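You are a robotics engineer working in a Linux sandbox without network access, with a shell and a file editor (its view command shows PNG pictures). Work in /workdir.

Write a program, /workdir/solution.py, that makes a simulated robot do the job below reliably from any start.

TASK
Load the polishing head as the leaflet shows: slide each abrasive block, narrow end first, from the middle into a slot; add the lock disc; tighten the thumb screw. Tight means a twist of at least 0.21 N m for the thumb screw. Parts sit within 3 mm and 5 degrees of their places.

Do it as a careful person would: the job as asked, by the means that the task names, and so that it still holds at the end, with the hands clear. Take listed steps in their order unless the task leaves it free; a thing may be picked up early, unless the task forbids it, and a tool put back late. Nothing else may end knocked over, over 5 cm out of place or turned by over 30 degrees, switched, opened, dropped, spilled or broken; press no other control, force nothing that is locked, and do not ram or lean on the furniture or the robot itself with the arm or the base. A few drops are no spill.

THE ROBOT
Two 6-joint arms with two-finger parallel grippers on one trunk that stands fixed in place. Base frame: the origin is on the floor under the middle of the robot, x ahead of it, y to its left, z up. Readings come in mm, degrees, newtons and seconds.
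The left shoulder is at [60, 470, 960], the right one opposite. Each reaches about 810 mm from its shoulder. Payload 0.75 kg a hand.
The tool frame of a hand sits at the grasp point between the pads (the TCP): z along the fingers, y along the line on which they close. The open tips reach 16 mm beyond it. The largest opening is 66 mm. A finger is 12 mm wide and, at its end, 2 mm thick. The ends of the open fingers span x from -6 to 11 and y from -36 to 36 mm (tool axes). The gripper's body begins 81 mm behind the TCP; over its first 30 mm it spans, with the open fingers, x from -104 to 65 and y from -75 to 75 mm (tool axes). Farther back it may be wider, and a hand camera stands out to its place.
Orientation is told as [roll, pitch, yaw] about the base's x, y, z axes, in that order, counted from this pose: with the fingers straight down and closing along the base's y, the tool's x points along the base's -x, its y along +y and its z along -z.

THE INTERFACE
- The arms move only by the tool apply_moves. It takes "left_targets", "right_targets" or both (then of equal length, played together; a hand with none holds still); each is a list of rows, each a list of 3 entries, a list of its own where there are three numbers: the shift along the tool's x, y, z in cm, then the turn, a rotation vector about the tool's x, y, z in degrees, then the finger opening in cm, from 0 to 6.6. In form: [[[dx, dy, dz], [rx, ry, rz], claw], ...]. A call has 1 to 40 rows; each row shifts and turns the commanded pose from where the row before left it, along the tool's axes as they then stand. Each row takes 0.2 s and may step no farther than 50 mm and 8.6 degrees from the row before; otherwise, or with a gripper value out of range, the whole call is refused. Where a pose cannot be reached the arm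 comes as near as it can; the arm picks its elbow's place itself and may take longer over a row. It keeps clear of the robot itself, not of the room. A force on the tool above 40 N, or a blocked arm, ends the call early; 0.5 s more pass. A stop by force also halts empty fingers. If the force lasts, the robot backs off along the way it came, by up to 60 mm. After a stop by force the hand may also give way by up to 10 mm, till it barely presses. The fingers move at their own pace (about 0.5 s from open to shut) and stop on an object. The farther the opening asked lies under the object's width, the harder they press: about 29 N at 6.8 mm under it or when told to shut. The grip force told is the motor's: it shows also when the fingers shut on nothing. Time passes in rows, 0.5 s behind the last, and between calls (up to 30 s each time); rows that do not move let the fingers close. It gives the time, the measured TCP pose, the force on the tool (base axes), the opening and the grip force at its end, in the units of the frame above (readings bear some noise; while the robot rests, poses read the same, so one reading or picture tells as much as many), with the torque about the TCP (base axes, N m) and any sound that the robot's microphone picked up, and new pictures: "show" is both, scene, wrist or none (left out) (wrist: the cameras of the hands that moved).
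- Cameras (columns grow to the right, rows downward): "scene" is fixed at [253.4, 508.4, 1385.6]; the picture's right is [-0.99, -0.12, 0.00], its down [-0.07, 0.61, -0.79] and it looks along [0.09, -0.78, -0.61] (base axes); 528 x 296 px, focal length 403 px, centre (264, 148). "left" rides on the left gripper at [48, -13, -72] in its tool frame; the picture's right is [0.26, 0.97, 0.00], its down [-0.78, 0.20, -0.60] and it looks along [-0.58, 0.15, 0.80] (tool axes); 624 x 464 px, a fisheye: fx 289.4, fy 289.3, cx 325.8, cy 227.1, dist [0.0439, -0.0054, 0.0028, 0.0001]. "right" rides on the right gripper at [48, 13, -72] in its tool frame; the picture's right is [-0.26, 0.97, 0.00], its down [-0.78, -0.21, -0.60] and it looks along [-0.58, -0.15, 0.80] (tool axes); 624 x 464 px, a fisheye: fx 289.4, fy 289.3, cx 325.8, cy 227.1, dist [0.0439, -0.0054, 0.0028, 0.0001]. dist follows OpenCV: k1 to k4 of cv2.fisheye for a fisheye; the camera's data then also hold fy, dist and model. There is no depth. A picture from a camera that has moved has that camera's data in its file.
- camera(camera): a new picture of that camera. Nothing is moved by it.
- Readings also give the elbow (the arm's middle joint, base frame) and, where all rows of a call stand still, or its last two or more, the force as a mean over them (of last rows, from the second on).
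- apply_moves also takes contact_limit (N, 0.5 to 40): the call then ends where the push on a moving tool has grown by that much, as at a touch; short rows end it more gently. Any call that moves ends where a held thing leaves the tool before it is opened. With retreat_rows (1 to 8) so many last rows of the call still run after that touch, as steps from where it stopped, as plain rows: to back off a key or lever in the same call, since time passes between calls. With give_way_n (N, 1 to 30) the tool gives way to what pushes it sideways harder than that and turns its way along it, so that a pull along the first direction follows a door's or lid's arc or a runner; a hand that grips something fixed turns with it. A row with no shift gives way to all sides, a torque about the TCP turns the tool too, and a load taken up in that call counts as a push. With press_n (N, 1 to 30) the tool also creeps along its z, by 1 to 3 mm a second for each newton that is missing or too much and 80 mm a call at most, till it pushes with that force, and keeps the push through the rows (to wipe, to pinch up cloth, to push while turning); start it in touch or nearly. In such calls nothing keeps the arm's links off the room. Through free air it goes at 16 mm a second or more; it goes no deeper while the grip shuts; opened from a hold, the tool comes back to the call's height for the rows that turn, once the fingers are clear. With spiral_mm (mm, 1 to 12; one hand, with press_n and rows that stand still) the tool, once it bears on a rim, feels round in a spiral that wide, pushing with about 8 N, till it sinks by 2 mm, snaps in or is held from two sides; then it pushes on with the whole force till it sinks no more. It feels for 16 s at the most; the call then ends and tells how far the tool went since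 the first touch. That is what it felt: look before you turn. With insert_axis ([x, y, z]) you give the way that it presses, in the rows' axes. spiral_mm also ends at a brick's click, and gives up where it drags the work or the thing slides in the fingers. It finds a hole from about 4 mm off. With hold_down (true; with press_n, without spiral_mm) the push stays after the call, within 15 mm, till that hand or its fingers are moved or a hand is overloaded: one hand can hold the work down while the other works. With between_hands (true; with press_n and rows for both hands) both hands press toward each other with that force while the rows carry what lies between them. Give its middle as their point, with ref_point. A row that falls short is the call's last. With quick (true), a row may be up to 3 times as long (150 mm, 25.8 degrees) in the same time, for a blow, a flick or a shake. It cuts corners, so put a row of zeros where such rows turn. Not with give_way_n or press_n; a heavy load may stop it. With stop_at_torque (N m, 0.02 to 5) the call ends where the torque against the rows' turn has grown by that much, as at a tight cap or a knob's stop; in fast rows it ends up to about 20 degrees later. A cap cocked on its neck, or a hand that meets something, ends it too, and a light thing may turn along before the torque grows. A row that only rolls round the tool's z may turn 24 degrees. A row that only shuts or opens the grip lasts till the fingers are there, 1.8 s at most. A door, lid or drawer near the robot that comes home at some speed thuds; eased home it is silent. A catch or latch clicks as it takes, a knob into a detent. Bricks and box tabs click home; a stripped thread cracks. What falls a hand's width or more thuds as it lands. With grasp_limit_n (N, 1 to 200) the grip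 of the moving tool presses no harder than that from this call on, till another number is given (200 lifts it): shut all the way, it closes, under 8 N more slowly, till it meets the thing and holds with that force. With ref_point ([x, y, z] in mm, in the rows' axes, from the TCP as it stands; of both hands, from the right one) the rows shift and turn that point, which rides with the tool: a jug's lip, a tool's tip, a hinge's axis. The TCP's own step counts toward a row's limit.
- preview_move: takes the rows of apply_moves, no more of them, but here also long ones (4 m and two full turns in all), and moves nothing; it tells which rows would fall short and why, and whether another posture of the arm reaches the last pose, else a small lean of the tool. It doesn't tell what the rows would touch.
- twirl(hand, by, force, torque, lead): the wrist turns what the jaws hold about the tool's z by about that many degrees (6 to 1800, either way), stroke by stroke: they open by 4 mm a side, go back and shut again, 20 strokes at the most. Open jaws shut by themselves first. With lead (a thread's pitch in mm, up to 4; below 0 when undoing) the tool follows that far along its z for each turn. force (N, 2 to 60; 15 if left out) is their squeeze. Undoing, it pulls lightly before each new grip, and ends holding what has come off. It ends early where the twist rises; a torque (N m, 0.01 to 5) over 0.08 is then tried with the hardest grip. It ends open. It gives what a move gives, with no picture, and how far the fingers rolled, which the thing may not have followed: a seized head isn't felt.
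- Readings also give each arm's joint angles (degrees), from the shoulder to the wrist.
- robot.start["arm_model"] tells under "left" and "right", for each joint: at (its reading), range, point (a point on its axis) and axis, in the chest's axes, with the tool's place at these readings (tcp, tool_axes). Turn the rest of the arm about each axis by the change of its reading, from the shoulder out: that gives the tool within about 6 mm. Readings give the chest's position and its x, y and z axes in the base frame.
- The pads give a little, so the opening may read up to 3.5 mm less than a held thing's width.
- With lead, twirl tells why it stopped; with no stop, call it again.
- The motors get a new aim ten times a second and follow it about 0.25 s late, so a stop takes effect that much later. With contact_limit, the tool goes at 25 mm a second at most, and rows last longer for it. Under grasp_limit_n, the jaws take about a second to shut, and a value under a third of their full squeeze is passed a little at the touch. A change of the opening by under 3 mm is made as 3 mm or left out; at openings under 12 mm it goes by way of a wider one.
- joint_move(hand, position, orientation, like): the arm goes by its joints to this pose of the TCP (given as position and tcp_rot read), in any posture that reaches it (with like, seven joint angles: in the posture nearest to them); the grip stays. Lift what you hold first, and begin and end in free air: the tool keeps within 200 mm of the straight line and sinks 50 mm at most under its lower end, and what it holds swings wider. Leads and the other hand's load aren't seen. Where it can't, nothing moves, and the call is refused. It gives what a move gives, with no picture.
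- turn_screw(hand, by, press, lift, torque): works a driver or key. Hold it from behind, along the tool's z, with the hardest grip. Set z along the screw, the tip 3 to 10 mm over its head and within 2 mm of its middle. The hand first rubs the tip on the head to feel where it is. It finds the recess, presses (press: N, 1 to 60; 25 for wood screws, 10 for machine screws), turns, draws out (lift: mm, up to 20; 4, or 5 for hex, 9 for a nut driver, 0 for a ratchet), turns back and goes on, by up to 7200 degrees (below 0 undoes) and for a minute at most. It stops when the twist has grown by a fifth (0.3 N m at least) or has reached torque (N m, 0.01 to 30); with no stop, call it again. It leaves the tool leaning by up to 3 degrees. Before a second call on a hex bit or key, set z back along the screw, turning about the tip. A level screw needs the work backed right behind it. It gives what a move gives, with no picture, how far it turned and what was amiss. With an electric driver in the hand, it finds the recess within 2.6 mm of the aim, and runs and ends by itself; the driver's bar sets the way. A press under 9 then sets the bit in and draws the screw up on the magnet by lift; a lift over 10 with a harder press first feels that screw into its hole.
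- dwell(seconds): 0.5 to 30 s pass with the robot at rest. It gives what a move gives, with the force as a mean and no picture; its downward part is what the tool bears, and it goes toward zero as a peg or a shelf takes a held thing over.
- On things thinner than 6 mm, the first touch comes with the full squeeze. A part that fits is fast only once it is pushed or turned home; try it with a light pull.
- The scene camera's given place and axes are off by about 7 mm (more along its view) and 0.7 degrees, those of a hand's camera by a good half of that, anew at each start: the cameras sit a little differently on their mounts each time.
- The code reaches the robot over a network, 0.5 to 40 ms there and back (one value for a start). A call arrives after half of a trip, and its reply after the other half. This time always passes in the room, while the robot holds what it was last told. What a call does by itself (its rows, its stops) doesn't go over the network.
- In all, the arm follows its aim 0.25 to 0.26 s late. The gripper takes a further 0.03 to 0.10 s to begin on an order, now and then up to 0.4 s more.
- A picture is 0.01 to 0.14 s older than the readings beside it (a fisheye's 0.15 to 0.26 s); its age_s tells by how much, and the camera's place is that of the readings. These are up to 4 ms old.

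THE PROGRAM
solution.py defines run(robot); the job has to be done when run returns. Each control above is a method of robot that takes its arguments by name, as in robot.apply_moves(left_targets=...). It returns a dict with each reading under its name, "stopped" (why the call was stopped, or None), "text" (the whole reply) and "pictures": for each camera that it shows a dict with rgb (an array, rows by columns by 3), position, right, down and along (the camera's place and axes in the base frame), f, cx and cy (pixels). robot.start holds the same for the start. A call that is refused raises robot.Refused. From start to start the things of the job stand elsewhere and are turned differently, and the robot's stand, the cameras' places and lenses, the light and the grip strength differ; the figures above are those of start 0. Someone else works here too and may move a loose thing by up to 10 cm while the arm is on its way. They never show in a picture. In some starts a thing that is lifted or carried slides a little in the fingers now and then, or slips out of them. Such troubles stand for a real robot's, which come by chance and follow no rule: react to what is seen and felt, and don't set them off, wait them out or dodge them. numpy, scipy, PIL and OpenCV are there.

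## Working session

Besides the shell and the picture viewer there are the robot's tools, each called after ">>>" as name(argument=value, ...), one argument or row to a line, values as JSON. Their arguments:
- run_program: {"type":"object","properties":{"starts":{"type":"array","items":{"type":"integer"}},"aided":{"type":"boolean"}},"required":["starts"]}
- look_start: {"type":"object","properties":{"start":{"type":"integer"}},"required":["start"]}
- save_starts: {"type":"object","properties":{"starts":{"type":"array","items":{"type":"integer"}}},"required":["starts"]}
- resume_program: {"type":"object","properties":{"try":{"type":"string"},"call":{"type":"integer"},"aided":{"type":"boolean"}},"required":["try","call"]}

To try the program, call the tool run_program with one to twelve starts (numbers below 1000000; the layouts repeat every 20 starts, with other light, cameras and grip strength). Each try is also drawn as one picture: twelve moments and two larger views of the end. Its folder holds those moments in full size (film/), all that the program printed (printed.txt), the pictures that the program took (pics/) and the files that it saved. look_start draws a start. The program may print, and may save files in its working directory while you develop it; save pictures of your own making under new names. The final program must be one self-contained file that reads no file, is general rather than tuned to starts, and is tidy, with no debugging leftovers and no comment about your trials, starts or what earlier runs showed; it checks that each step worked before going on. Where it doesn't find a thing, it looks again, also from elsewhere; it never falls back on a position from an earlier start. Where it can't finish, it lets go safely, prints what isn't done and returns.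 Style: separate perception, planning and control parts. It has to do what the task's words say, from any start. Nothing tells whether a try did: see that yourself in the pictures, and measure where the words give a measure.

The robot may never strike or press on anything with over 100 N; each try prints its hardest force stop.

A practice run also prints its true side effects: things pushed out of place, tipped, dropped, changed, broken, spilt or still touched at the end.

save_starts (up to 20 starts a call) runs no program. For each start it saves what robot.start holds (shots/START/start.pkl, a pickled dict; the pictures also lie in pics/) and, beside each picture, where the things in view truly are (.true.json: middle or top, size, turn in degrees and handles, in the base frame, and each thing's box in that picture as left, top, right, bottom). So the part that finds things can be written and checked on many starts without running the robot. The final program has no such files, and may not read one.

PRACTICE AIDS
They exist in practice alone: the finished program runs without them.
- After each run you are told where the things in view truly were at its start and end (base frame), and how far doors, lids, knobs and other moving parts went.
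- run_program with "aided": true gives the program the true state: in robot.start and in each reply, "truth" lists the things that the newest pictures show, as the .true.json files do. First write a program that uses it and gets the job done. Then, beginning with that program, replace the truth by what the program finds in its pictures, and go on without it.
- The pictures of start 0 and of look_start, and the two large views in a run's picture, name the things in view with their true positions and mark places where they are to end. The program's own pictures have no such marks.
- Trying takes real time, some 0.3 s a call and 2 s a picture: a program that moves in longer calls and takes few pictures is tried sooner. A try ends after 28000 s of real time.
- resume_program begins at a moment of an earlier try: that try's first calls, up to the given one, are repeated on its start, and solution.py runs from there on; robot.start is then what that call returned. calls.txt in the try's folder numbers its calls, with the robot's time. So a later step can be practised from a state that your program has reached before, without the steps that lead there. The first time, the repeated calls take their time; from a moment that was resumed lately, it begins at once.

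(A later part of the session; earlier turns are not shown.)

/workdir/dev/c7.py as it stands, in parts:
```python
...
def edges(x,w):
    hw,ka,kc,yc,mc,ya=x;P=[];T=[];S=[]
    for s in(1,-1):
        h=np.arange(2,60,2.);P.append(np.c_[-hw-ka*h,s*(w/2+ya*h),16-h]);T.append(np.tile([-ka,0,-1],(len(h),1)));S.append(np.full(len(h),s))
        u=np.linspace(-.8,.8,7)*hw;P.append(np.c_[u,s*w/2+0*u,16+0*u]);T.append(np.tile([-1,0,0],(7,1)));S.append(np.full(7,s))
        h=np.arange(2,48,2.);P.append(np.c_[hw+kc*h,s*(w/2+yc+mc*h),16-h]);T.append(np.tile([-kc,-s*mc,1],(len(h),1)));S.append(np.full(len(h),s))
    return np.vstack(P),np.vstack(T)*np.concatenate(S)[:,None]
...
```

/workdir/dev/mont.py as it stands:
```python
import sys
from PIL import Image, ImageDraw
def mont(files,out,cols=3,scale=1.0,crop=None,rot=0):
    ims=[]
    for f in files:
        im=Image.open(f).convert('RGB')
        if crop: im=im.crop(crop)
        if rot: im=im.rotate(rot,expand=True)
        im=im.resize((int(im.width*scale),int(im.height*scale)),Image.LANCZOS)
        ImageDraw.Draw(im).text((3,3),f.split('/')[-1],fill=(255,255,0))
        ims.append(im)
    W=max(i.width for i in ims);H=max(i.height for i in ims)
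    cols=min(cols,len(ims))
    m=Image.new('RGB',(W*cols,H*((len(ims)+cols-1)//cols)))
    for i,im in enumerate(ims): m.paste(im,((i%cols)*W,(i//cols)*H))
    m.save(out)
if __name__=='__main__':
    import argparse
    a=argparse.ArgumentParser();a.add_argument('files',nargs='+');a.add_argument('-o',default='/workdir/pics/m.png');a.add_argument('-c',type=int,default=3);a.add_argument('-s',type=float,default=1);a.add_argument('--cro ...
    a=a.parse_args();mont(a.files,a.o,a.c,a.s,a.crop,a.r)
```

```bash
cd /workdir; python3 - <<'E'
import json,glob,numpy as np
names=set()
for s in range(20):
    T={}
    for f in glob.glob(f'shots/{s}/pics/*.true.json'):
        for t in json.load(open(f))['things']:
            names.add(t['name'])
            if 'strip' in t['name']: continue
            T[(t['name'],tuple(t['centre']))]=t
    d=lambda p,y:int(np.hypot(p[0]-60,p[1]-y))
    print(s,' '.join(f"{k[0].split()[-1][:2]}({int(k[1][0])},{int(k[1][1])}|R{d(k[1],-470)} L{d(k[1],470)})" for k in sorted(T) if 'holder' not in k[0]))
print(names)
E
```

```text
0 bl(272,-147|R386 L652) bl(290,-214|R344 L721) bl(306,-84|R457 L606) bl(316,36|R567 L503) bl(329,-339|R299 L852) bl(434,-370|R387 L919) di(408,-50|R545 L625) sc(447,43|R642 L576)
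1 bl(301,-160|R392 L674) bl(301,83|R603 L455) bl(307,-277|R313 L786) bl(326,-39|R506 L574) bl(358,179|R714 L416) bl(416,-275|R405 L825) di(412,59|R635 L541) he(475,-110|R549 L713) sc(446,161|R739 L494)
2 bl(329,-292|R322 L808) bl(361,49|R599 L517) bl(362,127|R669 L457) bl(369,-110|R474 L657) bl(377,-226|R400 L764) bl(488,-338|R447 L914) di(455,5|R617 L610) he(525,-160|R558 L783) sc(448,103|R692 L534)
3 bl(277,-69|R455 L581) bl(299,6|R532 L521) bl(333,-115|R447 L645) bl(336,-228|R367 L750) bl(387,-359|R345 L891) bl(488,-365|R440 L938) di(413,-40|R556 L620) he(475,-210|R489 L796) sc(388,85|R644 L505)
4 bl(242,66|R566 L443) bl(243,-272|R269 L764) bl(246,-190|R336 L685) bl(246,141|R638 L377) bl(262,-98|R423 L602) bl(370,-299|R354 L829) di(358,50|R599 L514) he(425,-110|R512 L685) sc(345,158|R689 L422)
5 bl(330,-74|R479 L607) bl(346,-269|R349 L792) bl(360,100|R644 L476) bl(364,-192|R411 L728) bl(373,-9|R557 L572) bl(393,186|R735 L437) di(462,55|R661 L577) he(525,-110|R588 L743) sc(472,181|R770 L503)
6 bl(236,-20|R483 L520) bl(255,56|R560 L457) bl(259,-206|R330 L704) bl(268,-309|R263 L806) bl(274,-99|R428 L607) bl(426,-325|R393 L875) di(358,0|R556 L556) he(425,-160|R478 L728) sc(344,113|R648 L456)
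7 bl(349,-310|R330 L831) bl(356,-108|R467 L649) bl(360,-174|R421 L710) bl(371,-17|R549 L577) bl(457,163|R747 L501) bl(530,-326|R491 L924) di(480,4|R633 L627) he(525,-160|R558 L783) sc(447,93|R683 L540)
8 bl(288,64|R580 L465) bl(296,-140|R405 L654) bl(299,-23|R506 L547) bl(317,-274|R323 L787) bl(317,148|R669 L411) bl(389,-294|R373 L831) di(404,53|R625 L540) he(475,-110|R549 L713) sc(449,155|R736 L500)
9 bl(285,-85|R445 L598) bl(288,96|R610 L438) bl(295,-277|R304 L783) bl(305,14|R542 L517) bl(332,-183|R395 L707) bl(341,-336|R311 L853) di(415,5|R593 L585) he(475,-160|R518 L754) sc(400,124|R684 L485)
10 bl(389,-70|R517 L632) bl(405,25|R603 L563) bl(422,-136|R492 L705) bl(438,180|R751 L476) bl(509,-260|R495 L857) bl(647,-276|R618 L949) di(515,56|R695 L615) he(575,-110|R628 L775) sc(547,195|R824 L559)
11 bl(258,-310|R254 L804) bl(269,-40|R478 L551) bl(276,-168|R371 L673) bl(295,55|R575 L476) bl(348,-366|R306 L884) bl(371,-39|R531 L596) di(331,157|R683 L414) he(425,-210|R448 L771) sc(409,60|R634 L538)
12 bl(299,-211|R352 L721) bl(300,-49|R484 L571) bl(302,-112|R432 L630) bl(313,35|R564 L503) bl(351,149|R683 L433) bl(442,-263|R434 L826) di(429,57|R643 L553) he(475,-110|R549 L713) sc(457,179|R760 L492)
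13 bl(329,-195|R384 L717) bl(333,20|R560 L526) bl(359,-124|R457 L665) bl(367,95|R643 L484) bl(370,-291|R357 L821) bl(480,-323|R444 L897) di(458,0|R615 L615) he(525,-160|R558 L783) sc(473,139|R735 L529)
14 bl(346,-284|R341 L806) bl(351,76|R618 L489) bl(354,-28|R530 L578) bl(361,152|R691 L437) bl(384,-114|R481 L667) bl(460,-256|R453 L828) di(458,50|R654 L578) he(525,-110|R588 L743) sc(443,156|R733 L495)
15 bl(343,-148|R428 L679) bl(352,-236|R374 L764) bl(357,-12|R545 L566) bl(357,106|R648 L469) bl(360,-81|R491 L627) bl(569,-305|R535 L927) le(797,-192|R787 L990) di(467,1|R622 L620) he(525,-160|R558 L783) sc(457,118|R709 L530)
16 bl(340,-259|R350 L780) bl(350,46|R591 L513) bl(350,116|R653 L457) bl(381,-52|R527 L612) bl(384,-143|R460 L693) bl(429,-318|R399 L870) di(482,4|R634 L628) he(525,-160|R558 L783) sc(490,96|R710 L569)
17 bl(239,-142|R373 L637) bl(242,129|R626 L386) bl(245,61|R562 L448) bl(256,-221|R316 L718) bl(261,-34|R480 L542) bl(349,-249|R363 L774) di(358,50|R599 L514) he(425,-110|R512 L685) sc(338,159|R687 L417)
18 bl(338,-327|R312 L844) bl(357,-98|R476 L640) bl(359,-187|R411 L721) bl(362,114|R657 L466) bl(379,-20|R551 L584) bl(426,-327|R392 L877) di(478,4|R631 L626) he(525,-160|R558 L783) sc(479,115|R719 L549)
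19 bl(320,-260|R334 L774) bl(337,-161|R414 L689) bl(347,-49|R509 L593) bl(362,127|R669 L457) bl(379,-330|R348 L861) bl(588,-309|R552 L941) le(809,-195|R797 L1001) di(458,0|R615 L615) he(525,-160|R558 L783) sc(450,112|R700 L529)
{'thumb screw', 'leaflet', 'polishing head', 'screw holder', 'laid stone strip', 'abrasive block', 'lock disc'}
```

```bash
cd /workdir; python3 - <<'E'
import pickle,numpy as np
for s in (0,3,7,10,15):
    st=pickle.load(open(f'shots/{s}/start.pkl','rb'))
    print({k:v for k,v in st.items() if 'chest' in k}, st['left_position'],st['right_position'])
print(st.keys()); print({k:v for k,v in st['pictures']['right'].items() if k!='rgb'})
print(st['arm_model']['right'])
lg=pickle.load(open('runs/006_start9/log.pkl','rb'))
for o in lg[1:9]: print(o['right_position'],o['right_tcp_rot'],o['right_joint angles'],o['time_s'])
print(lg[3]['text'])
E
python3 dev/mont.py shots/{0,1,2,3,4,5,6,7,8,9,10,11,12,13,14,15,16,17,18,19}/pics/000_left.png -c 5 -s 0.55 -r 180
```

```text
{'chest position': [0.1, 0.1, 960.0], 'chest axes': [[1.0, -0.0002, 0.0], [0.0002, 1.0, 0.0], [0.0, 0.0, 1.0]]} [350.2, 40.8, 974.3] [367.4, -434.3, 1007.1]
{'chest position': [0.1, -0.0, 960.1], 'chest axes': [[1.0, -0.0002, 0.0], [0.0002, 1.0, 0.0], [0.0, 0.0, 1.0]]} [350.0, 39.4, 977.1] [395.2, -411.8, 1015.9]
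{'chest position': [0.1, 0.0, 960.2], 'chest axes': [[1.0, -0.0002, 0.0], [0.0002, 1.0, 0.0], [0.0, 0.0, 1.0]]} [347.7, 59.4, 975.8] [357.8, -296.5, 1006.7]
{'chest position': [0.1, 0.2, 960.1], 'chest axes': [[1.0, -0.0002, 0.0], [0.0002, 1.0, 0.0], [0.0, 0.0, 1.0]]} [343.2, 83.2, 1012.5] [322.5, -143.5, 999.0]
{'chest position': [0.1, -0.0, 959.9], 'chest axes': [[1.0, 0.0, 0.0], [0.0, 1.0, 0.0], [0.0, 0.0, 1.0]]} [337.9, 102.1, 1043.3] [425.0, -316.8, 1003.2]
dict_keys(['stopped', 'text', 'time_s', 'left_position', 'left_tcp_rot', 'left_force', 'left_wrist_torque', 'left_gripper_width', 'left_gripper_force', 'left_joint angles', 'left_elbow', 'right_position', 'right_tcp_rot', 'right_force', 'right_wrist_torque', 'right_gripper_width', 'right_gripper_force', 'right_joint angles', 'right_elbow', 'chest position', 'chest axes', 'pictures', 'arm_model'])
{'position': array([ 377.9, -303.7, 1076.3]), 'right': array([ 0.2539,  0.9672, -0.0109]), 'down': array([ 0.7879, -0.2003,  0.5823]), 'along': array([ 0.5609, -0.1565, -0.8129]), 'f': 289.4, 'cx': 325.8, 'cy': 227.1, 'fy': 289.3, 'dist': array([ 0.0439, -0.0054,  0.0028,  0.0001]), 'model': 'fisheye', 'age_s': 0.18}
{'at': [22.67, 8.51, 0.0, 90.13, 0.21, 82.58, 22.46], 'range': [[-175.0, 175.0], [-104.0, 70.0], [0.0, 0.0], [2.0, 178.0], [-175.0, 175.0], [-105.0, 126.0], [-175.0, 175.0]], 'point': [[60.0, -470.0, -48.1], [60.0, -470.0, 0.0], [60.0, -470.0, 0.0], [155.3, -430.2, 287.9], [337.8, -354.0, 257.8], [429.0, -315.9, 242.8], [426.8, -316.4, 138.1]], 'axis': [[0.0, 0.0, 1.0], [-0.3854, 0.9228, 0.0], [0.0, 0.0, 0.0], [-0.3854, 0.9228, 0.0], [0.9123, 0.381, -0.1503], [-0.3849, 0.923, 0.0037], [-0.0212, -0.0048, -0.9998]], 'slides': [False, False, False, False, False, False, False], 'tcp': [424.9, -316.9, 43.1], 'tool_axes':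 [[-0.9998, -0.0023, 0.0204], [-0.0024, 1.0, -0.0048], [-0.0204, -0.0048, -0.9998]]}
[473.4, -162.0, 829.4] [-0.3, 0.5, 34.8] [36.8, 41.0, 0.0, 72.3, -0.3, 67.3, 2.1] 5.5
[473.6, -161.9, 829.5] [-0.3, 0.4, 34.8] [36.8, 41.0, 0.0, 72.2, -0.3, 67.3, 2.1] 6.8
[473.7, -161.8, 829.6] [-0.3, 0.4, 34.8] [36.8, 41.0, 0.0, 72.2, -0.3, 67.3, 2.0] 8.2
[473.9, -161.7, 829.6] [-0.3, 0.4, 34.8] [36.8, 41.0, 0.0, 72.1, -0.3, 67.3, 2.0] 9.5
[474.3, -161.5, 829.4] [-0.3, 0.4, 34.8] [36.8, 41.0, 0.0, 72.1, -0.3, 67.3, 2.0] 10.9
[474.4, -161.4, 829.4] [-0.3, 0.4, 34.8] [36.8, 41.1, 0.0, 72.0, -0.3, 67.3, 2.0] 12.2
[474.5, -161.4, 829.4] [-0.3, 0.4, 34.8] [36.8, 41.1, 0.0, 72.0, -0.3, 67.3, 2.0] 13.6
[474.7, -161.2, 829.0] [-0.3, 0.4, 34.8] [36.8, 41.2, 0.0, 71.8, -0.3, 67.5, 2.0] 14.7
time_s: 8.2
left_position: [300.0, 376.9, 1000.5]
left_tcp_rot: [-0.6, 0.0, 0.3]
left_force: [4.1, -3.3, 1.0]
left_mean force: [4.66, -3.0, 1.1]
left_wrist_torque: [0.07, 0.01, 0.05]
left_gripper_width: 66.0
left_gripper_force: 0.1
left_joint angles: [20.8, -18.1, 0.0, 120.3, 0.6, 77.6, 20.9]
left_elbow: [26.0, 483.1, 1264.0]
right_position: [473.7, -161.8, 829.6]
right_tcp_rot: [-0.3, 0.4, 34.8]
right_force: [-9.6, -6.1, 1.1]
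right_mean force: [-9.52, -6.77, 0.77]
right_wrist_torque: [0.08, -0.08, -0.1]
right_gripper_width: 66.0
right_gripper_force: 0.1
right_joint angles: [36.8, 41.0, 0.0, 72.2, -0.3, 67.3, 2.0]
right_elbow: [254.1, -324.9, 1147.1]
right joints allow a turn about the tool's z of: [170.0, -170.0]
chest position: [-0.1, -0.1, 959.9]
chest axes: [[1.0, 0.0, 0.0], [0.0, 1.0, 0.0], [0.0, 0.0, 1.0]]
```

View /workdir/pics/m.png

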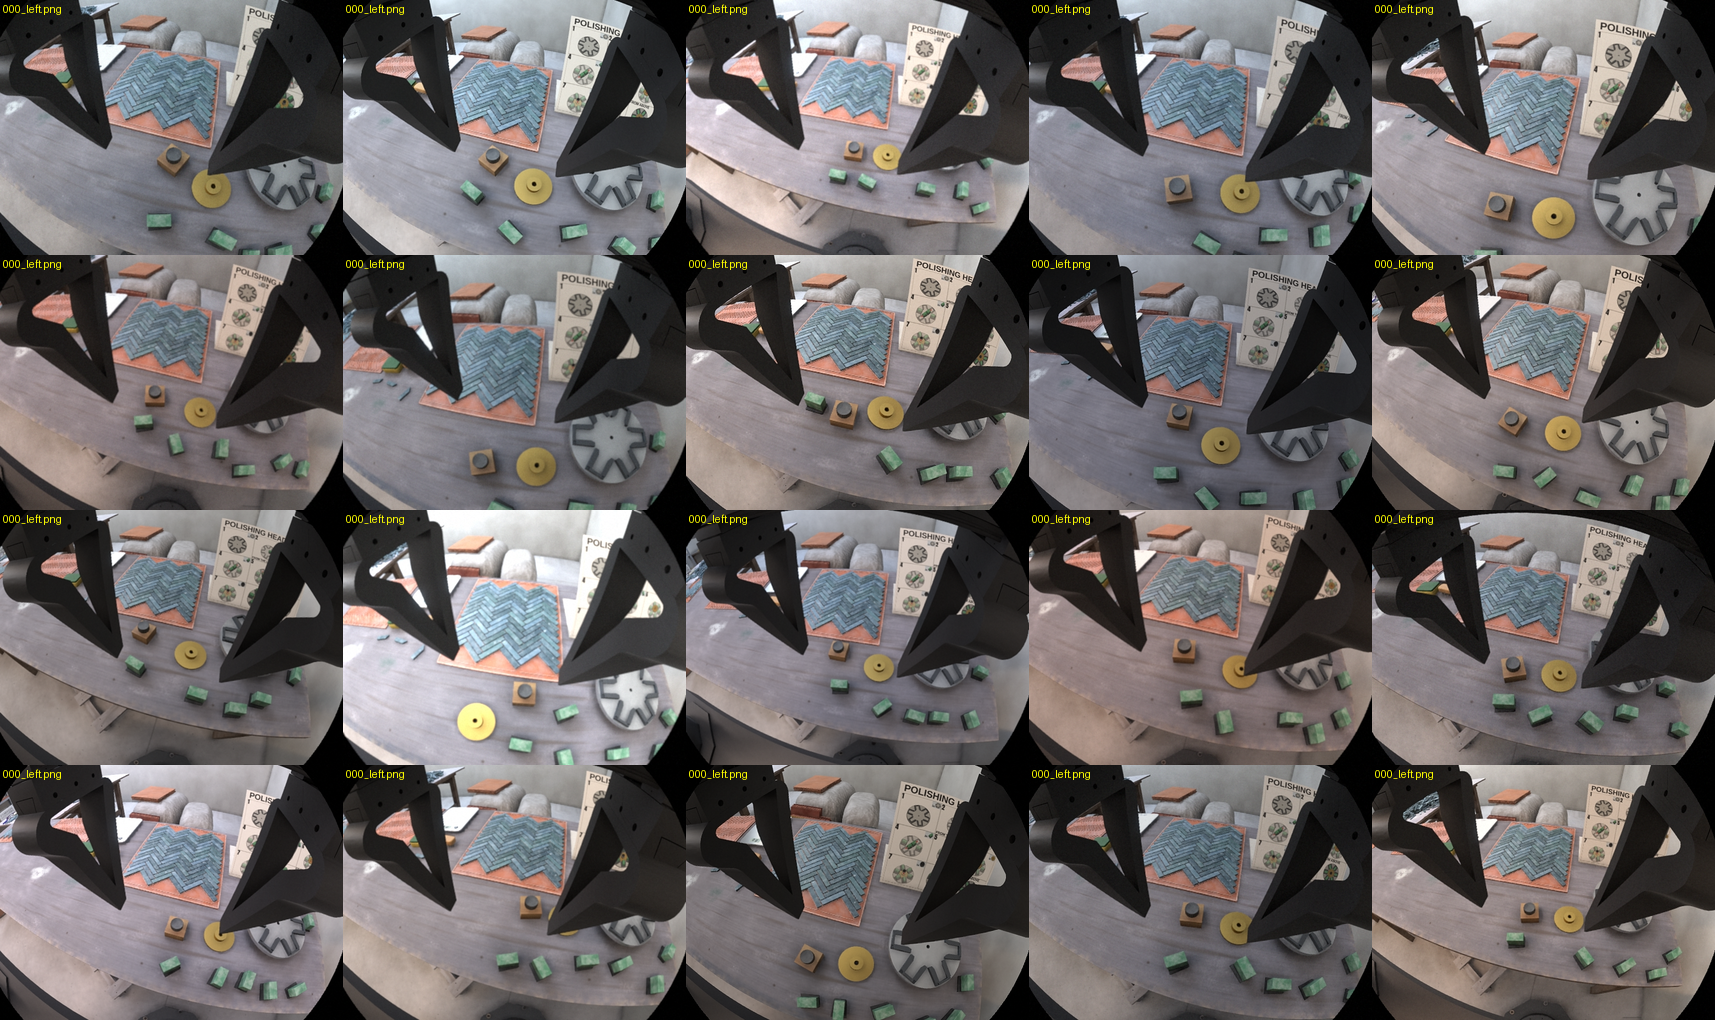

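```bash
mkdir -p /workdir/src && cd /workdir/src && cat > a_geometry.py <<'E'
"""Load the polishing head: six abrasive blocks, the lock disc, the thumb screw.

The right arm does the assembly. The left arm brings over what the right one cannot reach.
Both find everything with their hand cameras, by fitting models of the parts to edges.

Lengths are in mm and angles in degrees. A pose is a 4x4 matrix, in the base frame unless its
name says otherwise. A part's own frame has its origin under its middle and z up.
"""
from dataclasses import dataclass

import cv2
import numpy as np
from scipy.optimize import least_squares
from scipy.spatial.transform import Rotation

# ======================================================================================
# Geometry
# ======================================================================================

inv = np.linalg.inv
norm = np.linalg.norm
DOWN = np.diag([-1.0, 1.0, -1.0, 1.0])


def shift(x=0.0, y=0.0, z=0.0):
    pose = np.eye(4)
    pose[:3, 3] = x, y, z
    return pose


def turn(axis, angle):
    i, j = {"x": (1, 2), "y": (2, 0), "z": (0, 1)}[axis]
    pose = np.eye(4)
    pose[i, i] = pose[j, j] = np.cos(np.radians(angle))
    pose[j, i] = np.sin(np.radians(angle))
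    pose[i, j] = -pose[j, i]
    return pose


def nudge(step):
    """Pose from a shift and a rotation vector."""
    pose = shift(*step[:3])
    pose[:3, :3] = Rotation.from_rotvec(np.array(step[3:], float), degrees=True).as_matrix()
    return pose


def step_between(a, b):
    """Shift and rotation vector that lead from pose a to pose b, in the axes of a."""
    pose = inv(a) @ b
    return np.r_[pose[:3, 3], Rotation.from_matrix(pose[:3, :3]).as_rotvec(degrees=True)]


def carry(pose, points):
    return np.asarray(points) @ pose[:3, :3].T + pose[:3, 3]


def unit(vectors):
    return vectors / (norm(vectors, axis=-1, keepdims=True) + 1e-12)


def wrap(angle, period=360.0):
    return (angle + period / 2) % period - period / 2


def yaw_of(pose):
    return np.degrees(np.arctan2(pose[1, 0], pose[0, 0]))


def tilt_of(pose):
    return np.degrees(np.arccos(np.clip(pose[2, 2], -1, 1)))


def apart(a, b):
    """Distance between two poses as seen from above."""
    return norm(a[:2, 3] - b[:2, 3])


E
cat > b_shapes.py <<'E'
# ======================================================================================
# Models of the parts and the hand
# ======================================================================================

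LIGHT, DARK, GREEN, WARM = range(4)
COLOURS = np.array([[0.5, 0, 0], [0, 0, 0], [0.4, 3, 0], [0.5, 0, 3]])  # bright, green, warm


class Solid:
    """Convex body between two level polygons whose sides are parallel."""

    def __init__(self, outline, bottom, top, colour, top_outline=None, pose=np.eye(4)):
        low = np.array(outline, float)
        high = low if top_outline is None else np.array(top_outline, float)
        if cv2.contourArea(low.astype(np.float32), oriented=True) < 0:
            low, high = low[::-1], high[::-1]
        n = len(low)
        low, high = np.c_[low, np.full(n, bottom)], np.c_[high, np.full(n, top)]
        sides = unit(np.cross(np.roll(low, -1, 0) - low, high - low))
        self.colour = colour
        self.corners = carry(pose, np.vstack([low, high]))
        self.normals = np.vstack([sides, [0, 0, -1], [0, 0, 1]]) @ pose[:3, :3].T
        self.offsets = (self.corners @ self.normals.T).max(0)
        self.edges = [edge for i in range(n) for edge in (
            (i, (i + 1) % n, i, n), (n + i, n + (i + 1) % n, i, n + 1), (i, n + i, i, (i - 1) % n))]


class Shape:
    """Union of solids, with points sampled along their edges."""

    def __init__(self, solids, spacing=2.0):
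        self.solids = solids
        self.normals = np.vstack([s.normals for s in solids])
        self.offsets = np.concatenate([s.offsets for s in solids])
        self.starts = np.cumsum([0] + [len(s.normals) for s in solids[:-1]])
        self.colours = np.array([s.colour for s in solids])
        rows = []
        for solid in solids:
            for a, b, one, other in solid.edges:
                start, span = solid.corners[a], solid.corners[b] - solid.corners[a]
                count = round(norm(span) / spacing)
                rows += [(start + span * (i + 0.5) / count, unit(span), solid.normals[one],
                          solid.normals[other]) for i in range(count)]
        self.points, self.tangents, self.one_face, self.other_face = np.array(rows).swapaxes(0, 1)

    def cast(self, origin, rays):
        """Distance to, and colour of, the first solid along each ray."""
        slope = (self.normals @ rays.T).astype(np.float32) + 1e-9
        reach = (self.offsets - self.normals @ origin).astype(np.float32)[:, None] / slope
        enter = np.maximum.reduceat(np.where(slope < 0, reach, -np.inf), self.starts)
        leave = np.minimum.reduceat(np.where(slope < 0, np.inf, reach), self.starts)
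        depth = np.where((0 < enter) & (enter < leave), enter, np.inf)
        return depth.min(0), self.colours[depth.argmin(0)]

    def distance(self, points):
        """Lower bound of each point's distance to the shape; negative inside."""
        return np.maximum.reduceat(self.normals @ points.T - self.offsets[:, None], self.starts).min(0)


def circle(radius, corners):
    angles = np.linspace(0, 2 * np.pi, corners, endpoint=False)
    return radius * np.c_[np.cos(angles), np.sin(angles)]


def rectangle(x0, x1, y0, y1):
    return np.array([[x0, y0], [x1, y0], [x1, y1], [x0, y1]])


PLATE_HEIGHT = 44.0
PLATE_RADIUS = 100.0
RAIL_HEIGHT = 8.5
SEAT_RADIUS = 67.5
HUB_HEIGHT = 19.0
HOLDER_HEIGHT = 28.0
KNOB_HEIGHT = 16.5
SHANK_LENGTH = 25.0
FINGER_TIP = 16.0
FULL_OPENING = 66.0


def head_shape():
    """The head's frame lies on its plate, with x along a slot."""
    solids = [Solid(circle(PLATE_RADIUS, 48), -10, 0, LIGHT), Solid(circle(4.45, 12), -1, 0.05, DARK)]
    wall = np.array([[46.5, 18.8], [89.5, 16.0], [89.5, 22.8], [46.5, 24.7]])
    lip = np.array([[46.5, 16.25], [55.5, 12.0], [89.5, 12.0], [89.5, 22.8], [46.5, 24.7]])
    for angle in range(0, 360, 60):
        slot = turn("z", angle)
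        solids.append(Solid(rectangle(89.5, 93.5, -15, 15), 0, RAIL_HEIGHT, DARK, pose=slot))
        for side in (1, -1):
            solids.append(Solid(wall * [1, side], 0, 5.8, DARK, pose=slot))
            solids.append(Solid(lip * [1, side], 5.8, RAIL_HEIGHT, DARK, pose=slot))
    return Shape(solids, 4.0)


def finger_shape(opening):
    """Envelope of both fingers in the tool frame."""
    solids = []
    for side in ([1, 1], [1, -1]):
        def section(x0, x1, y0, y1):
            return rectangle(x0, x1, opening / 2 + y0, opening / 2 + y1) * side
        solids.append(Solid(section(-23, 15.5, 4, 24), -32, FINGER_TIP + 0.5, DARK,
                            top_outline=section(-5.5, 5.5, 0, 3)))
        solids.append(Solid(section(-40, 27, -4, 34), -68, -30, DARK,
                            top_outline=section(-23, 24, 1, 26)))
    return Shape(solids, 8.0)


def finger_edges(opening):
    """Points and tangents of the finger edges that a hand camera sees against the background."""
    points, tangents = [], []
    for side in (1, -1):
        y = side * opening / 2
        far, near = (-4.88, y, FINGER_TIP), (4.88, y + side * 2.35, FINGER_TIP)
        for start, run, stations, sense in ((far, (-0.359, side * 0.0995, -1), range(2, 60, 2), 1),
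                                            (far, (1, 0, 0), range(1, 10), -1),
                                            (near, (0.203, side * 0.428, -1), range(2, 48, 2), -1)):
            points += [start + np.multiply(run, s) for s in stations]
            tangents += [np.multiply(run, side * sense)] * len(stations)
    return np.array(points), unit(np.array(tangents))


HEAD = head_shape()
BLOCK = Shape([Solid([[-22, -18], [22, -15], [22, 15], [-22, 18]], 0, 5, DARK),
               Solid(rectangle(-21.5, 21.5, -11, 11), 5, 11, DARK),
               Solid(rectangle(-21.3, 21.3, -11, 11), 11, 40, GREEN)], 1.5)
DISC = Shape([Solid(circle(42.5, 64), 0, 6, WARM), Solid(circle(16, 24), 6, HUB_HEIGHT, WARM),
              Solid(circle(4.7, 12), HUB_HEIGHT - 1, HUB_HEIGHT + 0.05, DARK)])
HOLDER = Shape([Solid(rectangle(-25, 25, -25, 25), 0, HOLDER_HEIGHT, WARM)])
SCREW = Shape([Solid(circle(16, 32), 0, KNOB_HEIGHT, DARK), Solid(circle(4, 12), -SHANK_LENGTH, 0, LIGHT)])


E
cat > c_kinematics.py <<'E'
# ======================================================================================
# Arm kinematics
# ======================================================================================

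class Chain:
    """Kinematics of one arm, for its six joints from the shoulder out."""

    AXES = "zyyzyz"
    LINKS = [shift(), shift(60, 0, 300), shift(z=300), shift(), shift(), shift(z=199.7)]
    LOW = np.array([-170, -100, 27, -170, 12, -169])
    HIGH = np.array([170, 67.5, 170, 170, 121, 169])

    def __init__(self, hand):
        self.shoulder = np.array([60.0, 470.0 if hand == "left" else -470.0, 960.0])

    def frames(self, joints):
        frames = [shift(*self.shoulder)]
        for axis, angle, link in zip(self.AXES, joints, self.LINKS):
            frames.append(frames[-1] @ turn(axis, angle) @ link)
        return frames

    def forward(self, joints):
        return self.frames(joints)[-1]

    def jacobian(self, joints):
        """Motion of the tool about the base's origin for a degree of each joint."""
        frames = np.array(self.frames(joints)[:-1])
        axes = np.array([frame[:3, "xyz".index(axis)] for frame, axis in zip(frames, self.AXES)])
        return np.c_[np.radians(np.cross(frames[:, :3, 3], axes)), axes].T

    def inverse(self, tool):
        """Joint angles with the elbow up; the arm is stretched where the pose is too far."""
        x, y, z = carry(tool, [0, 0, -199.7]) - self.shoulder
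        upper, fore, kink = np.hypot(60, 300), 300.0, np.arctan2(60, 300)
        bend = np.arccos(np.clip((x * x + y * y + z * z - upper ** 2 - fore ** 2) / (2 * upper * fore), -1, 1))
        rise = np.arctan2(np.hypot(x, y), z) - np.arctan2(fore * np.sin(bend), upper + fore * np.cos(bend))
        arm = np.degrees([np.arctan2(y, x), rise - kink, bend + kink])
        w = (turn("z", arm[0]) @ turn("y", arm[1] + arm[2])).T @ tool
        wrist = np.arctan2(w[1, 2], w[0, 2]), np.arccos(np.clip(w[2, 2], -1, 1)), np.arctan2(w[2, 1], -w[2, 0])
        return np.r_[arm, np.degrees(wrist)]


E
cat > d_perception.py <<'E'
# ======================================================================================
# Perception
# ======================================================================================

class Lens:
    """Fisheye projection of a hand camera, and its colour balance."""

    def __init__(self, picture):
        self.focal = np.array([picture["f"], picture["fy"]])
        self.centre = np.array([picture["cx"], picture["cy"]])
        self.terms = np.r_[np.array(picture["dist"])[::-1], 1]
        self.size = np.array(picture["rgb"].shape[1::-1])
        pixels = picture["rgb"].reshape(-1, 3).astype(np.float32)
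        brightness = pixels.mean(1)
        pixels = pixels[brightness > 0.45 * np.percentile(brightness, 90)]
        self.white = np.median(pixels / pixels.mean(1, keepdims=True), 0) * np.median(pixels)

    def project(self, points):
        radius = norm(points[..., :2], axis=-1) + 1e-9
        angle = np.arctan2(radius, points[..., 2])
        scale = angle * np.polyval(self.terms, angle ** 2) / radius
        return points[..., :2] * scale[..., None] * self.focal + self.centre

    def rays(self, pixels):
        flat = (pixels - self.centre) / self.focal
        angle = radius = norm(flat, axis=-1, keepdims=True)
        for _ in range(5):
            angle = radius / np.polyval(self.terms, angle ** 2)
        return np.concatenate([unit(flat) * np.sin(angle), np.cos(angle)], -1)

    def covers(self, pixels):
        inside = ((pixels > 4) & (pixels < self.size - 5)).all(-1)
        return inside & (norm(pixels - self.centre, axis=-1) < 295)

    def channels(self, rgb):
        """Brightness, greenness and warmth, with grey of the usual brightness at (1, 0, 0)."""
        mix = np.array([[1 / 3, 1 / 3, 1 / 3], [-1, 2, -1], [1, 0, -1]]) / self.white
        return cv2.GaussianBlur((rgb @ mix.T).astype(np.float32), (0, 0), 0.7)


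def sample(image, pixels):
    return cv2.remap(image, pixels.astype(np.float32), None, cv2.INTER_LINEAR)


def seek_edges(channels, pixels, normals, contrasts, span):
    """Offset and strength of the best step in colour along each normal, within span pixels."""
    offsets = np.arange(-span - 1, span + 1.1, 0.5)
    line = pixels[:, None] + offsets[:, None] * normals[:, None]
    along = (normals[:, ::-1] * [-1, 1])[:, None]
    profile = (sum(sample(channels, line + k * along) for k in (-1, 0, 1)) * contrasts[:, None]).sum(-1) / 3
    slope, offsets = profile[:, 2:] - profile[:, :-2], offsets[1:-1]
    best = (slope * np.exp(-0.5 * (offsets / span) ** 2)).argmax(1).clip(1, len(offsets) - 2)
    before, peak, after = (slope[np.arange(len(best)), best + k] for k in (-1, 0, 1))
    fraction = np.clip(0.5 * (before - after) / np.minimum(before - 2 * peak + after, -1e-9), -1, 1)
    strength = np.where(peak >= np.maximum(before, after), np.clip(peak / 0.06, 0, 1), 0)
    return offsets[best] + 0.5 * fraction, strength


def edge_normals(project, points, tangents):
    pixels = project(points)
    return pixels, unit(project(points + 0.1 * tangents) - pixels)[:, ::-1] * [-1, 1]


def find_mount(lens, hand, pictures, opening):
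    """Pose of a hand's camera in its tool frame, from the outline of the fingers."""
    side = 1 if hand == "right" else -1
    axes = [[-0.2545 * side, -0.7758, -0.5774], [0.9671, -0.2045 * side, -0.1516 * side], [0, -0.597, 0.8023]]
    mount = nudge(np.r_[48.4, 12.8 * side, -72.4, Rotation.from_matrix(axes).as_rotvec(degrees=True)])
    channels = np.mean([lens.channels(picture["rgb"]) for picture in pictures], 0)
    points, tangents = finger_edges(opening)
    points, tangents = carry(inv(mount), points), tangents @ mount[:3, :3]
    _, normals = edge_normals(lens.project, points, tangents)
    smooth = cv2.GaussianBlur(np.log(channels[..., 0] + 0.08), (0, 0), 2)
    gradient = np.dstack(np.gradient(smooth)[::-1])
    places = np.mgrid[-9:9:27j, -9:9:27j, -20:20:21j].reshape(3, -1).T
    slopes = (sample(gradient, lens.project(points[::2] - places[:, None])) * normals[::2]).sum(-1)
    place = places[np.clip(slopes, -0.05, 0.1).mean(1).argmax()]
    for span in (5, 3, 2):
        pixels = lens.project(points - place)
        offsets, strength = seek_edges(channels, pixels, normals, np.eye(3)[:1], span)
        place = least_squares(lambda p: strength * (((lens.project(points - p) - pixels) * normals).sum(1) - offsets),
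                              place, loss="cauchy", f_scale=span / 4).x
    return mount @ shift(*place)


@dataclass
class Fit:
    pose: np.ndarray
    score: float
    count: int


class View:
    """One picture of a hand camera. Bodies are pairs of a shape and its pose."""

    def __init__(self, lens, picture, tool, mount, opening):
        self.lens, self.tool, self.camera = lens, tool, tool @ mount
        self.channels = lens.channels(picture["rgb"])
        self.fingers = (finger_shape(opening), tool)

    def project(self, points):
        return self.lens.project(carry(inv(self.camera), points))

    def rays(self, pixels):
        return self.lens.rays(pixels) @ self.camera[:3, :3].T

    def cast(self, bodies, pixels):
        """Distance and colour that the bodies should show at these pixels."""
        rays = self.rays(pixels)
        depth, colour = np.full(len(rays), np.inf), np.full(len(rays), LIGHT)
        for shape, pose in [self.fingers, *bodies]:
            distance, found = shape.cast(carry(inv(pose), self.camera[:3, 3]), rays @ pose[:3, :3])
            colour = np.where(distance < depth, found, colour)
            depth = np.minimum(distance, depth)
        return depth, colour

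    def usable(self, pixels):
        """Whether pixels lie in the picture and clear of the gripper's body."""
        return self.lens.covers(pixels) & (self.rays(pixels) @ self.tool[:3, 2] > 0.25)

    def open_area(self, bodies=()):
        """Mask of the picture, 1 where neither the hand nor these bodies are in the way."""
        width, height = self.lens.size
        pixels = np.mgrid[2:width:4, 2:height:4].T.astype(float)
        depth, _ = self.cast(bodies, pixels.reshape(-1, 2))
        mask = self.usable(pixels) & np.isinf(depth).reshape(pixels.shape[:2])
        return cv2.resize(cv2.erode(mask.astype(np.float32), None), (width, height))

    def outline(self, shape, pose, others):
        """Edge points of a shape that should show, and the step in colour across each."""
        sight = carry(inv(pose), self.camera[:3, 3]) - shape.points
        facing = ((sight * shape.one_face).sum(1) > 0) | ((sight * shape.other_face).sum(1) > 0)
        pixels, normals = edge_normals(lambda p: self.project(carry(pose, p)), shape.points, shape.tangents)
        index = np.flatnonzero(facing & self.usable(pixels))
        bodies = [(shape, pose), *others]
        index = index[self.cast(bodies, pixels[index])[0] > norm(sight[index], axis=1) - 0.4]
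        across = pixels[index] + np.array([-2, -0.2, 0.2, 2])[:, None, None] * normals[index]
        far_back, back, front, far_front = self.cast(bodies, across.reshape(-1, 2))[1].reshape(4, -1)
        clean = (back == far_back) & (front == far_front) & (back != front)
        return index[clean], unit(COLOURS[front] - COLOURS[back])[clean]

    def fit(self, shape, guess, spread, others=(), spans=(10, 6, 4, 2.5, 2)):
        """Fit a shape to the edges. Spread is how far the guess may be off, in the shape's axes."""
        pose, prior = guess, np.diag(1 / np.square(spread, dtype=float))
        for stage, span in enumerate(spans):
            if stage % 2 == 0:
                index, contrasts = self.outline(shape, pose, others)
                points = shape.points[index]
                if len(index) < 8:
                    return Fit(guess, 0.0, 0)

            def pixels_at(trial):
                return self.project(carry(trial, points))

            pixels, normals = edge_normals(lambda p: self.project(carry(pose, p)), points, shape.tangents[index])
            offsets, strength = seek_edges(self.channels, pixels, normals, contrasts, span)
            slopes = np.array([((pixels_at(pose @ nudge(0.01 * axis)) - pixels) * normals).sum(1) / 0.01
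                               for axis in np.eye(6)]).T
            misses = offsets
            for _ in range(4):
                weights = strength ** 2 / (1 + (1.7 * misses / span) ** 2) ** 2 / max(1.0, span / 3) ** 2
                step = np.linalg.solve(slopes.T * weights @ slopes + prior,
                                       slopes.T * weights @ misses - prior @ step_between(guess, pose))
                pose = pose @ nudge(step)
                misses = offsets - ((pixels_at(pose) - pixels) * normals).sum(1)
        return Fit(pose, float(np.mean(strength * np.exp(-0.5 * misses ** 2))), len(index))

    def from_above(self, image, centre, radius, cell):
        """An image laid on the level plane through centre, with x across and y down the rows."""
        ticks = np.arange(-round(radius / cell), round(radius / cell) + 1) * cell
        points = np.dstack([*np.meshgrid(ticks, ticks), np.zeros((len(ticks), len(ticks)))]) + centre
        return sample(image, self.project(points)), points

    def on_level(self, pixel, level):
        """Where a pixel's ray meets a level plane, or None if it runs too flat."""
        ray = self.rays(np.asarray(pixel, float))
        return self.camera[:3, 3] + ray * (level - self.camera[2, 3]) / ray[2] if ray[2] < -0.3 else None


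HEAD_SPREAD = (20, 20, 20, 6, 6, 6)


def find_head(view, levels, others=()):
    """Search for the star of dark rails on these levels; the best fit, or None."""
    cell, reach = 3.0, 330
    mask = view.open_area(others)
    shade = np.log(view.channels[..., 0].clip(0) + 0.1)
    ticks = np.arange(-33, 34) * cell
    grid = np.dstack([*np.meshgrid(ticks, ticks), np.full((len(ticks), len(ticks)), RAIL_HEIGHT - 1)])
    ring = (norm(grid[..., :2], axis=-1) > 30) & (norm(grid[..., :2], axis=-1) < 96)
    stars = {}
    for yaw in range(0, 60, 5):
        rails = HEAD.distance(carry(turn("z", -yaw), grid.reshape(-1, 3))).reshape(ring.shape) < 0
        stars[yaw] = (ring * (rails[ring].mean() - rails)).astype(np.float32)
    guesses = []
    for level in levels:
        centre = view.on_level(view.lens.centre + [0, -60], level + RAIL_HEIGHT)
        if centre is None:
            continue
        plan, points = view.from_above(np.dstack([shade * mask, mask]), centre, reach, cell)
        wide = cv2.GaussianBlur(plan, (0, 0), 4)
        detail = np.clip(plan[..., 0] - plan[..., 1] * wide[..., 0] / (wide[..., 1] + 1e-3), -0.15, 0.15)
        for yaw, star in stars.items():
            _, score, _, (column, row) = cv2.minMaxLoc(cv2.filter2D(detail, -1, star))
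            guesses.append((score, shift(*points[row, column, :2], level) @ turn("z", yaw)))
    guesses.sort(key=lambda guess: -guess[0])
    fits = [view.fit(HEAD, pose, HEAD_SPREAD, others, (12, 10, 8, 6, 4, 2.5, 2)) for _, pose in guesses[:3]]
    return max((fit for fit in fits if fit.score > 0.55 and fit.count > 120), key=lambda fit: fit.score, default=None)


E
cd /workdir && cat > dev/build.sh <<'E'
#!/bin/bash
# usage: build.sh [extra files appended for development]
cd /workdir; cat src/[a-z]_*.py > dev/sol.py; cat dev/sol.py "$@" > solution.py
E
chmod +x dev/build.sh; dev/build.sh; cat > dev/t1.py <<'E'
from sol import *
import pickle,time
np.set_printoptions(suppress=True,linewidth=160,precision=2)
def read(o,h):
    T=shift(*o[h+'_position']);T[:3,:3]=Rotation.from_euler('xyz',o[h+'_tcp_rot'],degrees=True).as_matrix();return T@DOWN
for s in range(20):
    st=pickle.load(open(f'/workdir/shots/{s}/start.pkl','rb'))
    for h in('left','right'):
        t=time.time();p=st['pictures'][h];L=Lens(p);m=find_mount(L,h,[p],66);t1=time.time()
        T=read(st,h);c=Chain(h);q=c.inverse(T)
        v=View(L,p,T,m,66);f=find_head(v,range(690,850,15))
        print(s,h,m[:3,3],L.white,np.abs(step_between(c.forward(q),T)).max().round(3),f and (f.pose[:3,3],round(tilt_of(f.pose),1),round(yaw_of(f.pose)),round(f.score,2),f.count),round(t1-t,2),round(time.time()-t1,2))
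E
cd dev; OMP_NUM_THREADS=1 python3 t1.py
```

```text
0 left [ 43.33 -16.23 -72.52] [132.96 134.36 140.81] 0.0 None 0.2 0.96
0 right [ 38.78   9.11 -72.03] [153.16 149.36 147.83] 0.0 (array([ 476.27, -217.38,  754.83]), np.float64(2.3), 32, 0.72, 141) 0.13 0.84
1 left [ 43.6  -12.41 -74.58] [157.52 160.08 168.48] 0.0 None 0.13 0.95
1 right [ 45.71  12.24 -74.77] [151.99 154.   157.03] 0.0 (array([ 472.7 , -109.23,  762.13]), np.float64(1.2), 32, 0.73, 382) 0.14 1.01
2 left [ 45.57 -13.15 -75.62] [179.45 172.57 176.82] 0.0 None 0.14 1.11
2 right [ 37.79  11.6  -61.97] [163.64 158.64 161.69] 0.0 (array([ 531.18, -143.18,  766.04]), np.float64(2.4), 30, 0.71, 425) 0.16 1.0
3 left [ 41.03  -9.75 -74.64] [132.83 134.39 143.8 ] 0.0 None 0.1 0.84
3 right [ 47.4    8.72 -71.35] [152.07 153.4  156.71] 0.0 (array([ 474.53, -200.47,  766.74]), np.float64(1.9), 31, 0.75, 305) 0.11 0.86
4 left [ 41.68 -10.89 -73.49] [154.91 150.69 154.01] 0.0 (array([ 403.6 , -124.39,  769.65]), np.float64(4.6), 28, 0.78, 238) 0.11 0.93
4 right [ 46.54  15.08 -78.26] [159.44 156.73 155.09] 0.0 (array([ 436.98, -100.36,  765.  ]), np.float64(1.6), 27, 0.79, 386) 0.12 1.02
5 left [ 44.64 -11.2  -70.39] [135.8  124.51 124.06] 0.0 None 0.12 1.09
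5 right [ 45.52  13.23 -68.73] [141.14 133.01 129.04] 0.0 (array([ 520.83, -124.37,  754.21]), np.float64(2.7), 30, 0.8, 350) 0.14 1.06
6 left [ 49.55 -13.81 -75.28] [129.75 129.12 134.37] 0.0 (array([ 435.48, -174.19,  769.44]), np.float64(3.2), 33, 0.7, 285) 0.12 0.91
6 right [ 43.45  14.47 -76.55] [142.23 137.15 137.54] 0.0 (array([ 420.89, -138.38,  776.97]), np.float64(3.7), 32, 0.78, 282) 0.11 0.89
7 left [ 42.9  -10.8  -70.85] [145.45 137.19 137.43] 0.0 None 0.12 1.16
7 right [ 45.67  12.32 -70.6 ] [111.4  108.75 107.46] 0.0 (array([ 526.94, -149.37,  769.86]), np.float64(4.2), 28, 0.58, 175) 0.15 1.0
8 left [ 41.73  -9.74 -72.51] [111.48 110.81 119.59] 0.0 None 0.23 1.06
8 right [ 48.7   13.81 -74.33] [110.15 110.51 115.45] 0.0 (array([ 464.15, -108.09,  760.11]), np.float64(3.8), 28, 0.73, 380) 0.14 1.04
9 left [ 49.39 -14.62 -74.84] [144.28 134.05 132.61] 0.0 (array([ 476.9 , -172.68,  764.98]), np.float64(4.5), 25, 0.84, 196) 0.12 0.85
9 right [ 39.06  11.79 -67.88] [130.38 128.31 125.82] 0.0 (array([ 468.42, -166.57,  757.73]), np.float64(2.8), 30, 0.79, 200) 0.13 0.92
10 left [ 46.43  -9.12 -72.45] [129.6  124.07 124.15] 0.0 None 0.12 1.13
10 right [ 42.41  11.66 -65.18] [118.79 114.14 112.27] 0.0 (array([587.67, -87.12, 777.75]), np.float64(3.5), 31, 0.73, 380) 0.16 1.03
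11 left [ 42.92 -12.41 -69.32] [198.65 195.81 202.86] 0.0 (array([ 456.72, -198.65,  756.98]), np.float64(0.7), 36, 0.73, 165) 0.13 0.94
11 right [ 48.07  15.04 -80.58] [136.18 128.96 125.07] 0.0 (array([ 449.2 , -203.  ,  765.97]), np.float64(4.5), 29, 0.71, 429) 0.14 1.02
12 left [ 51.93 -13.51 -78.64] [133.43 128.79 134.54] 0.0 None 0.11 1.0
12 right [ 46.81   9.89 -72.84] [135.65 132.83 128.29] 0.0 (array([ 484.13, -124.96,  759.31]), np.float64(1.5), 27, 0.72, 415) 0.11 0.92
13 left [ 48.54 -13.5  -69.12] [138.01 121.58 118.2 ] 0.0 None 0.13 0.98
13 right [ 52.66  12.67 -78.16] [152.52 141.74 138.3 ] 0.0 (array([ 532.21, -164.05,  766.43]), np.float64(4.2), 32, 0.73, 156) 0.14 0.86
14 left [ 44.12 -13.54 -79.  ] [130.84 124.17 126.33] 0.0 None 0.11 1.02
14 right [ 47.49  13.58 -74.28] [137.45 133.21 132.28] 0.0 (array([527.83, -92.55, 768.94]), np.float64(2.8), 36, 0.62, 204) 0.12 0.93
15 left [ 49.95  -8.7  -74.31] [163.56 154.69 161.86] 0.0 (array([ 516.01, -172.2 ,  763.8 ]), np.float64(0.7), 27, 0.69, 136) 0.12 0.87
15 right [ 40.79  12.04 -65.86] [164.91 149.11 142.84] 0.0 (array([ 528.26, -146.82,  773.54]), np.float64(4.2), 27, 0.73, 203) 0.09 0.83
16 left [ 47.31 -18.11 -75.67] [149.68 142.08 143.37] 0.0 None 0.11 1.06
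16 right [ 43.37  14.18 -76.95] [126.27 127.69 124.55] 0.0 (array([ 538.1 , -163.02,  768.03]), np.float64(1.0), 29, 0.76, 217) 0.14 0.93
17 left [ 41.83 -10.87 -73.63] [117.23 112.41 112.72] 0.0 (array([449.87, -92.76, 753.77]), np.float64(5.3), 30, 0.79, 245) 0.12 0.9
17 right [ 46.93  12.53 -76.22] [126.69 127.   127.54] 0.0 (array([ 433.39, -109.76,  763.2 ]), np.float64(1.5), 33, 0.79, 394) 0.11 0.89
18 left [ 43.91  -9.23 -73.74] [117.46 113.79 116.95] 0.0 None 0.12 0.87
18 right [ 44.83  18.97 -83.49] [126.86 126.   125.76] 0.0 None 0.12 1.07
19 left [ 47.74 -14.79 -69.67] [143.15 131.63 127.39] 0.0 None 0.14 1.09
19 right [ 42.56  10.49 -68.14] [127.02 127.05 124.42] 0.0 (array([ 536.5 , -163.18,  765.38]), np.float64(1.0), 27, 0.71, 227) 0.12 0.95
```

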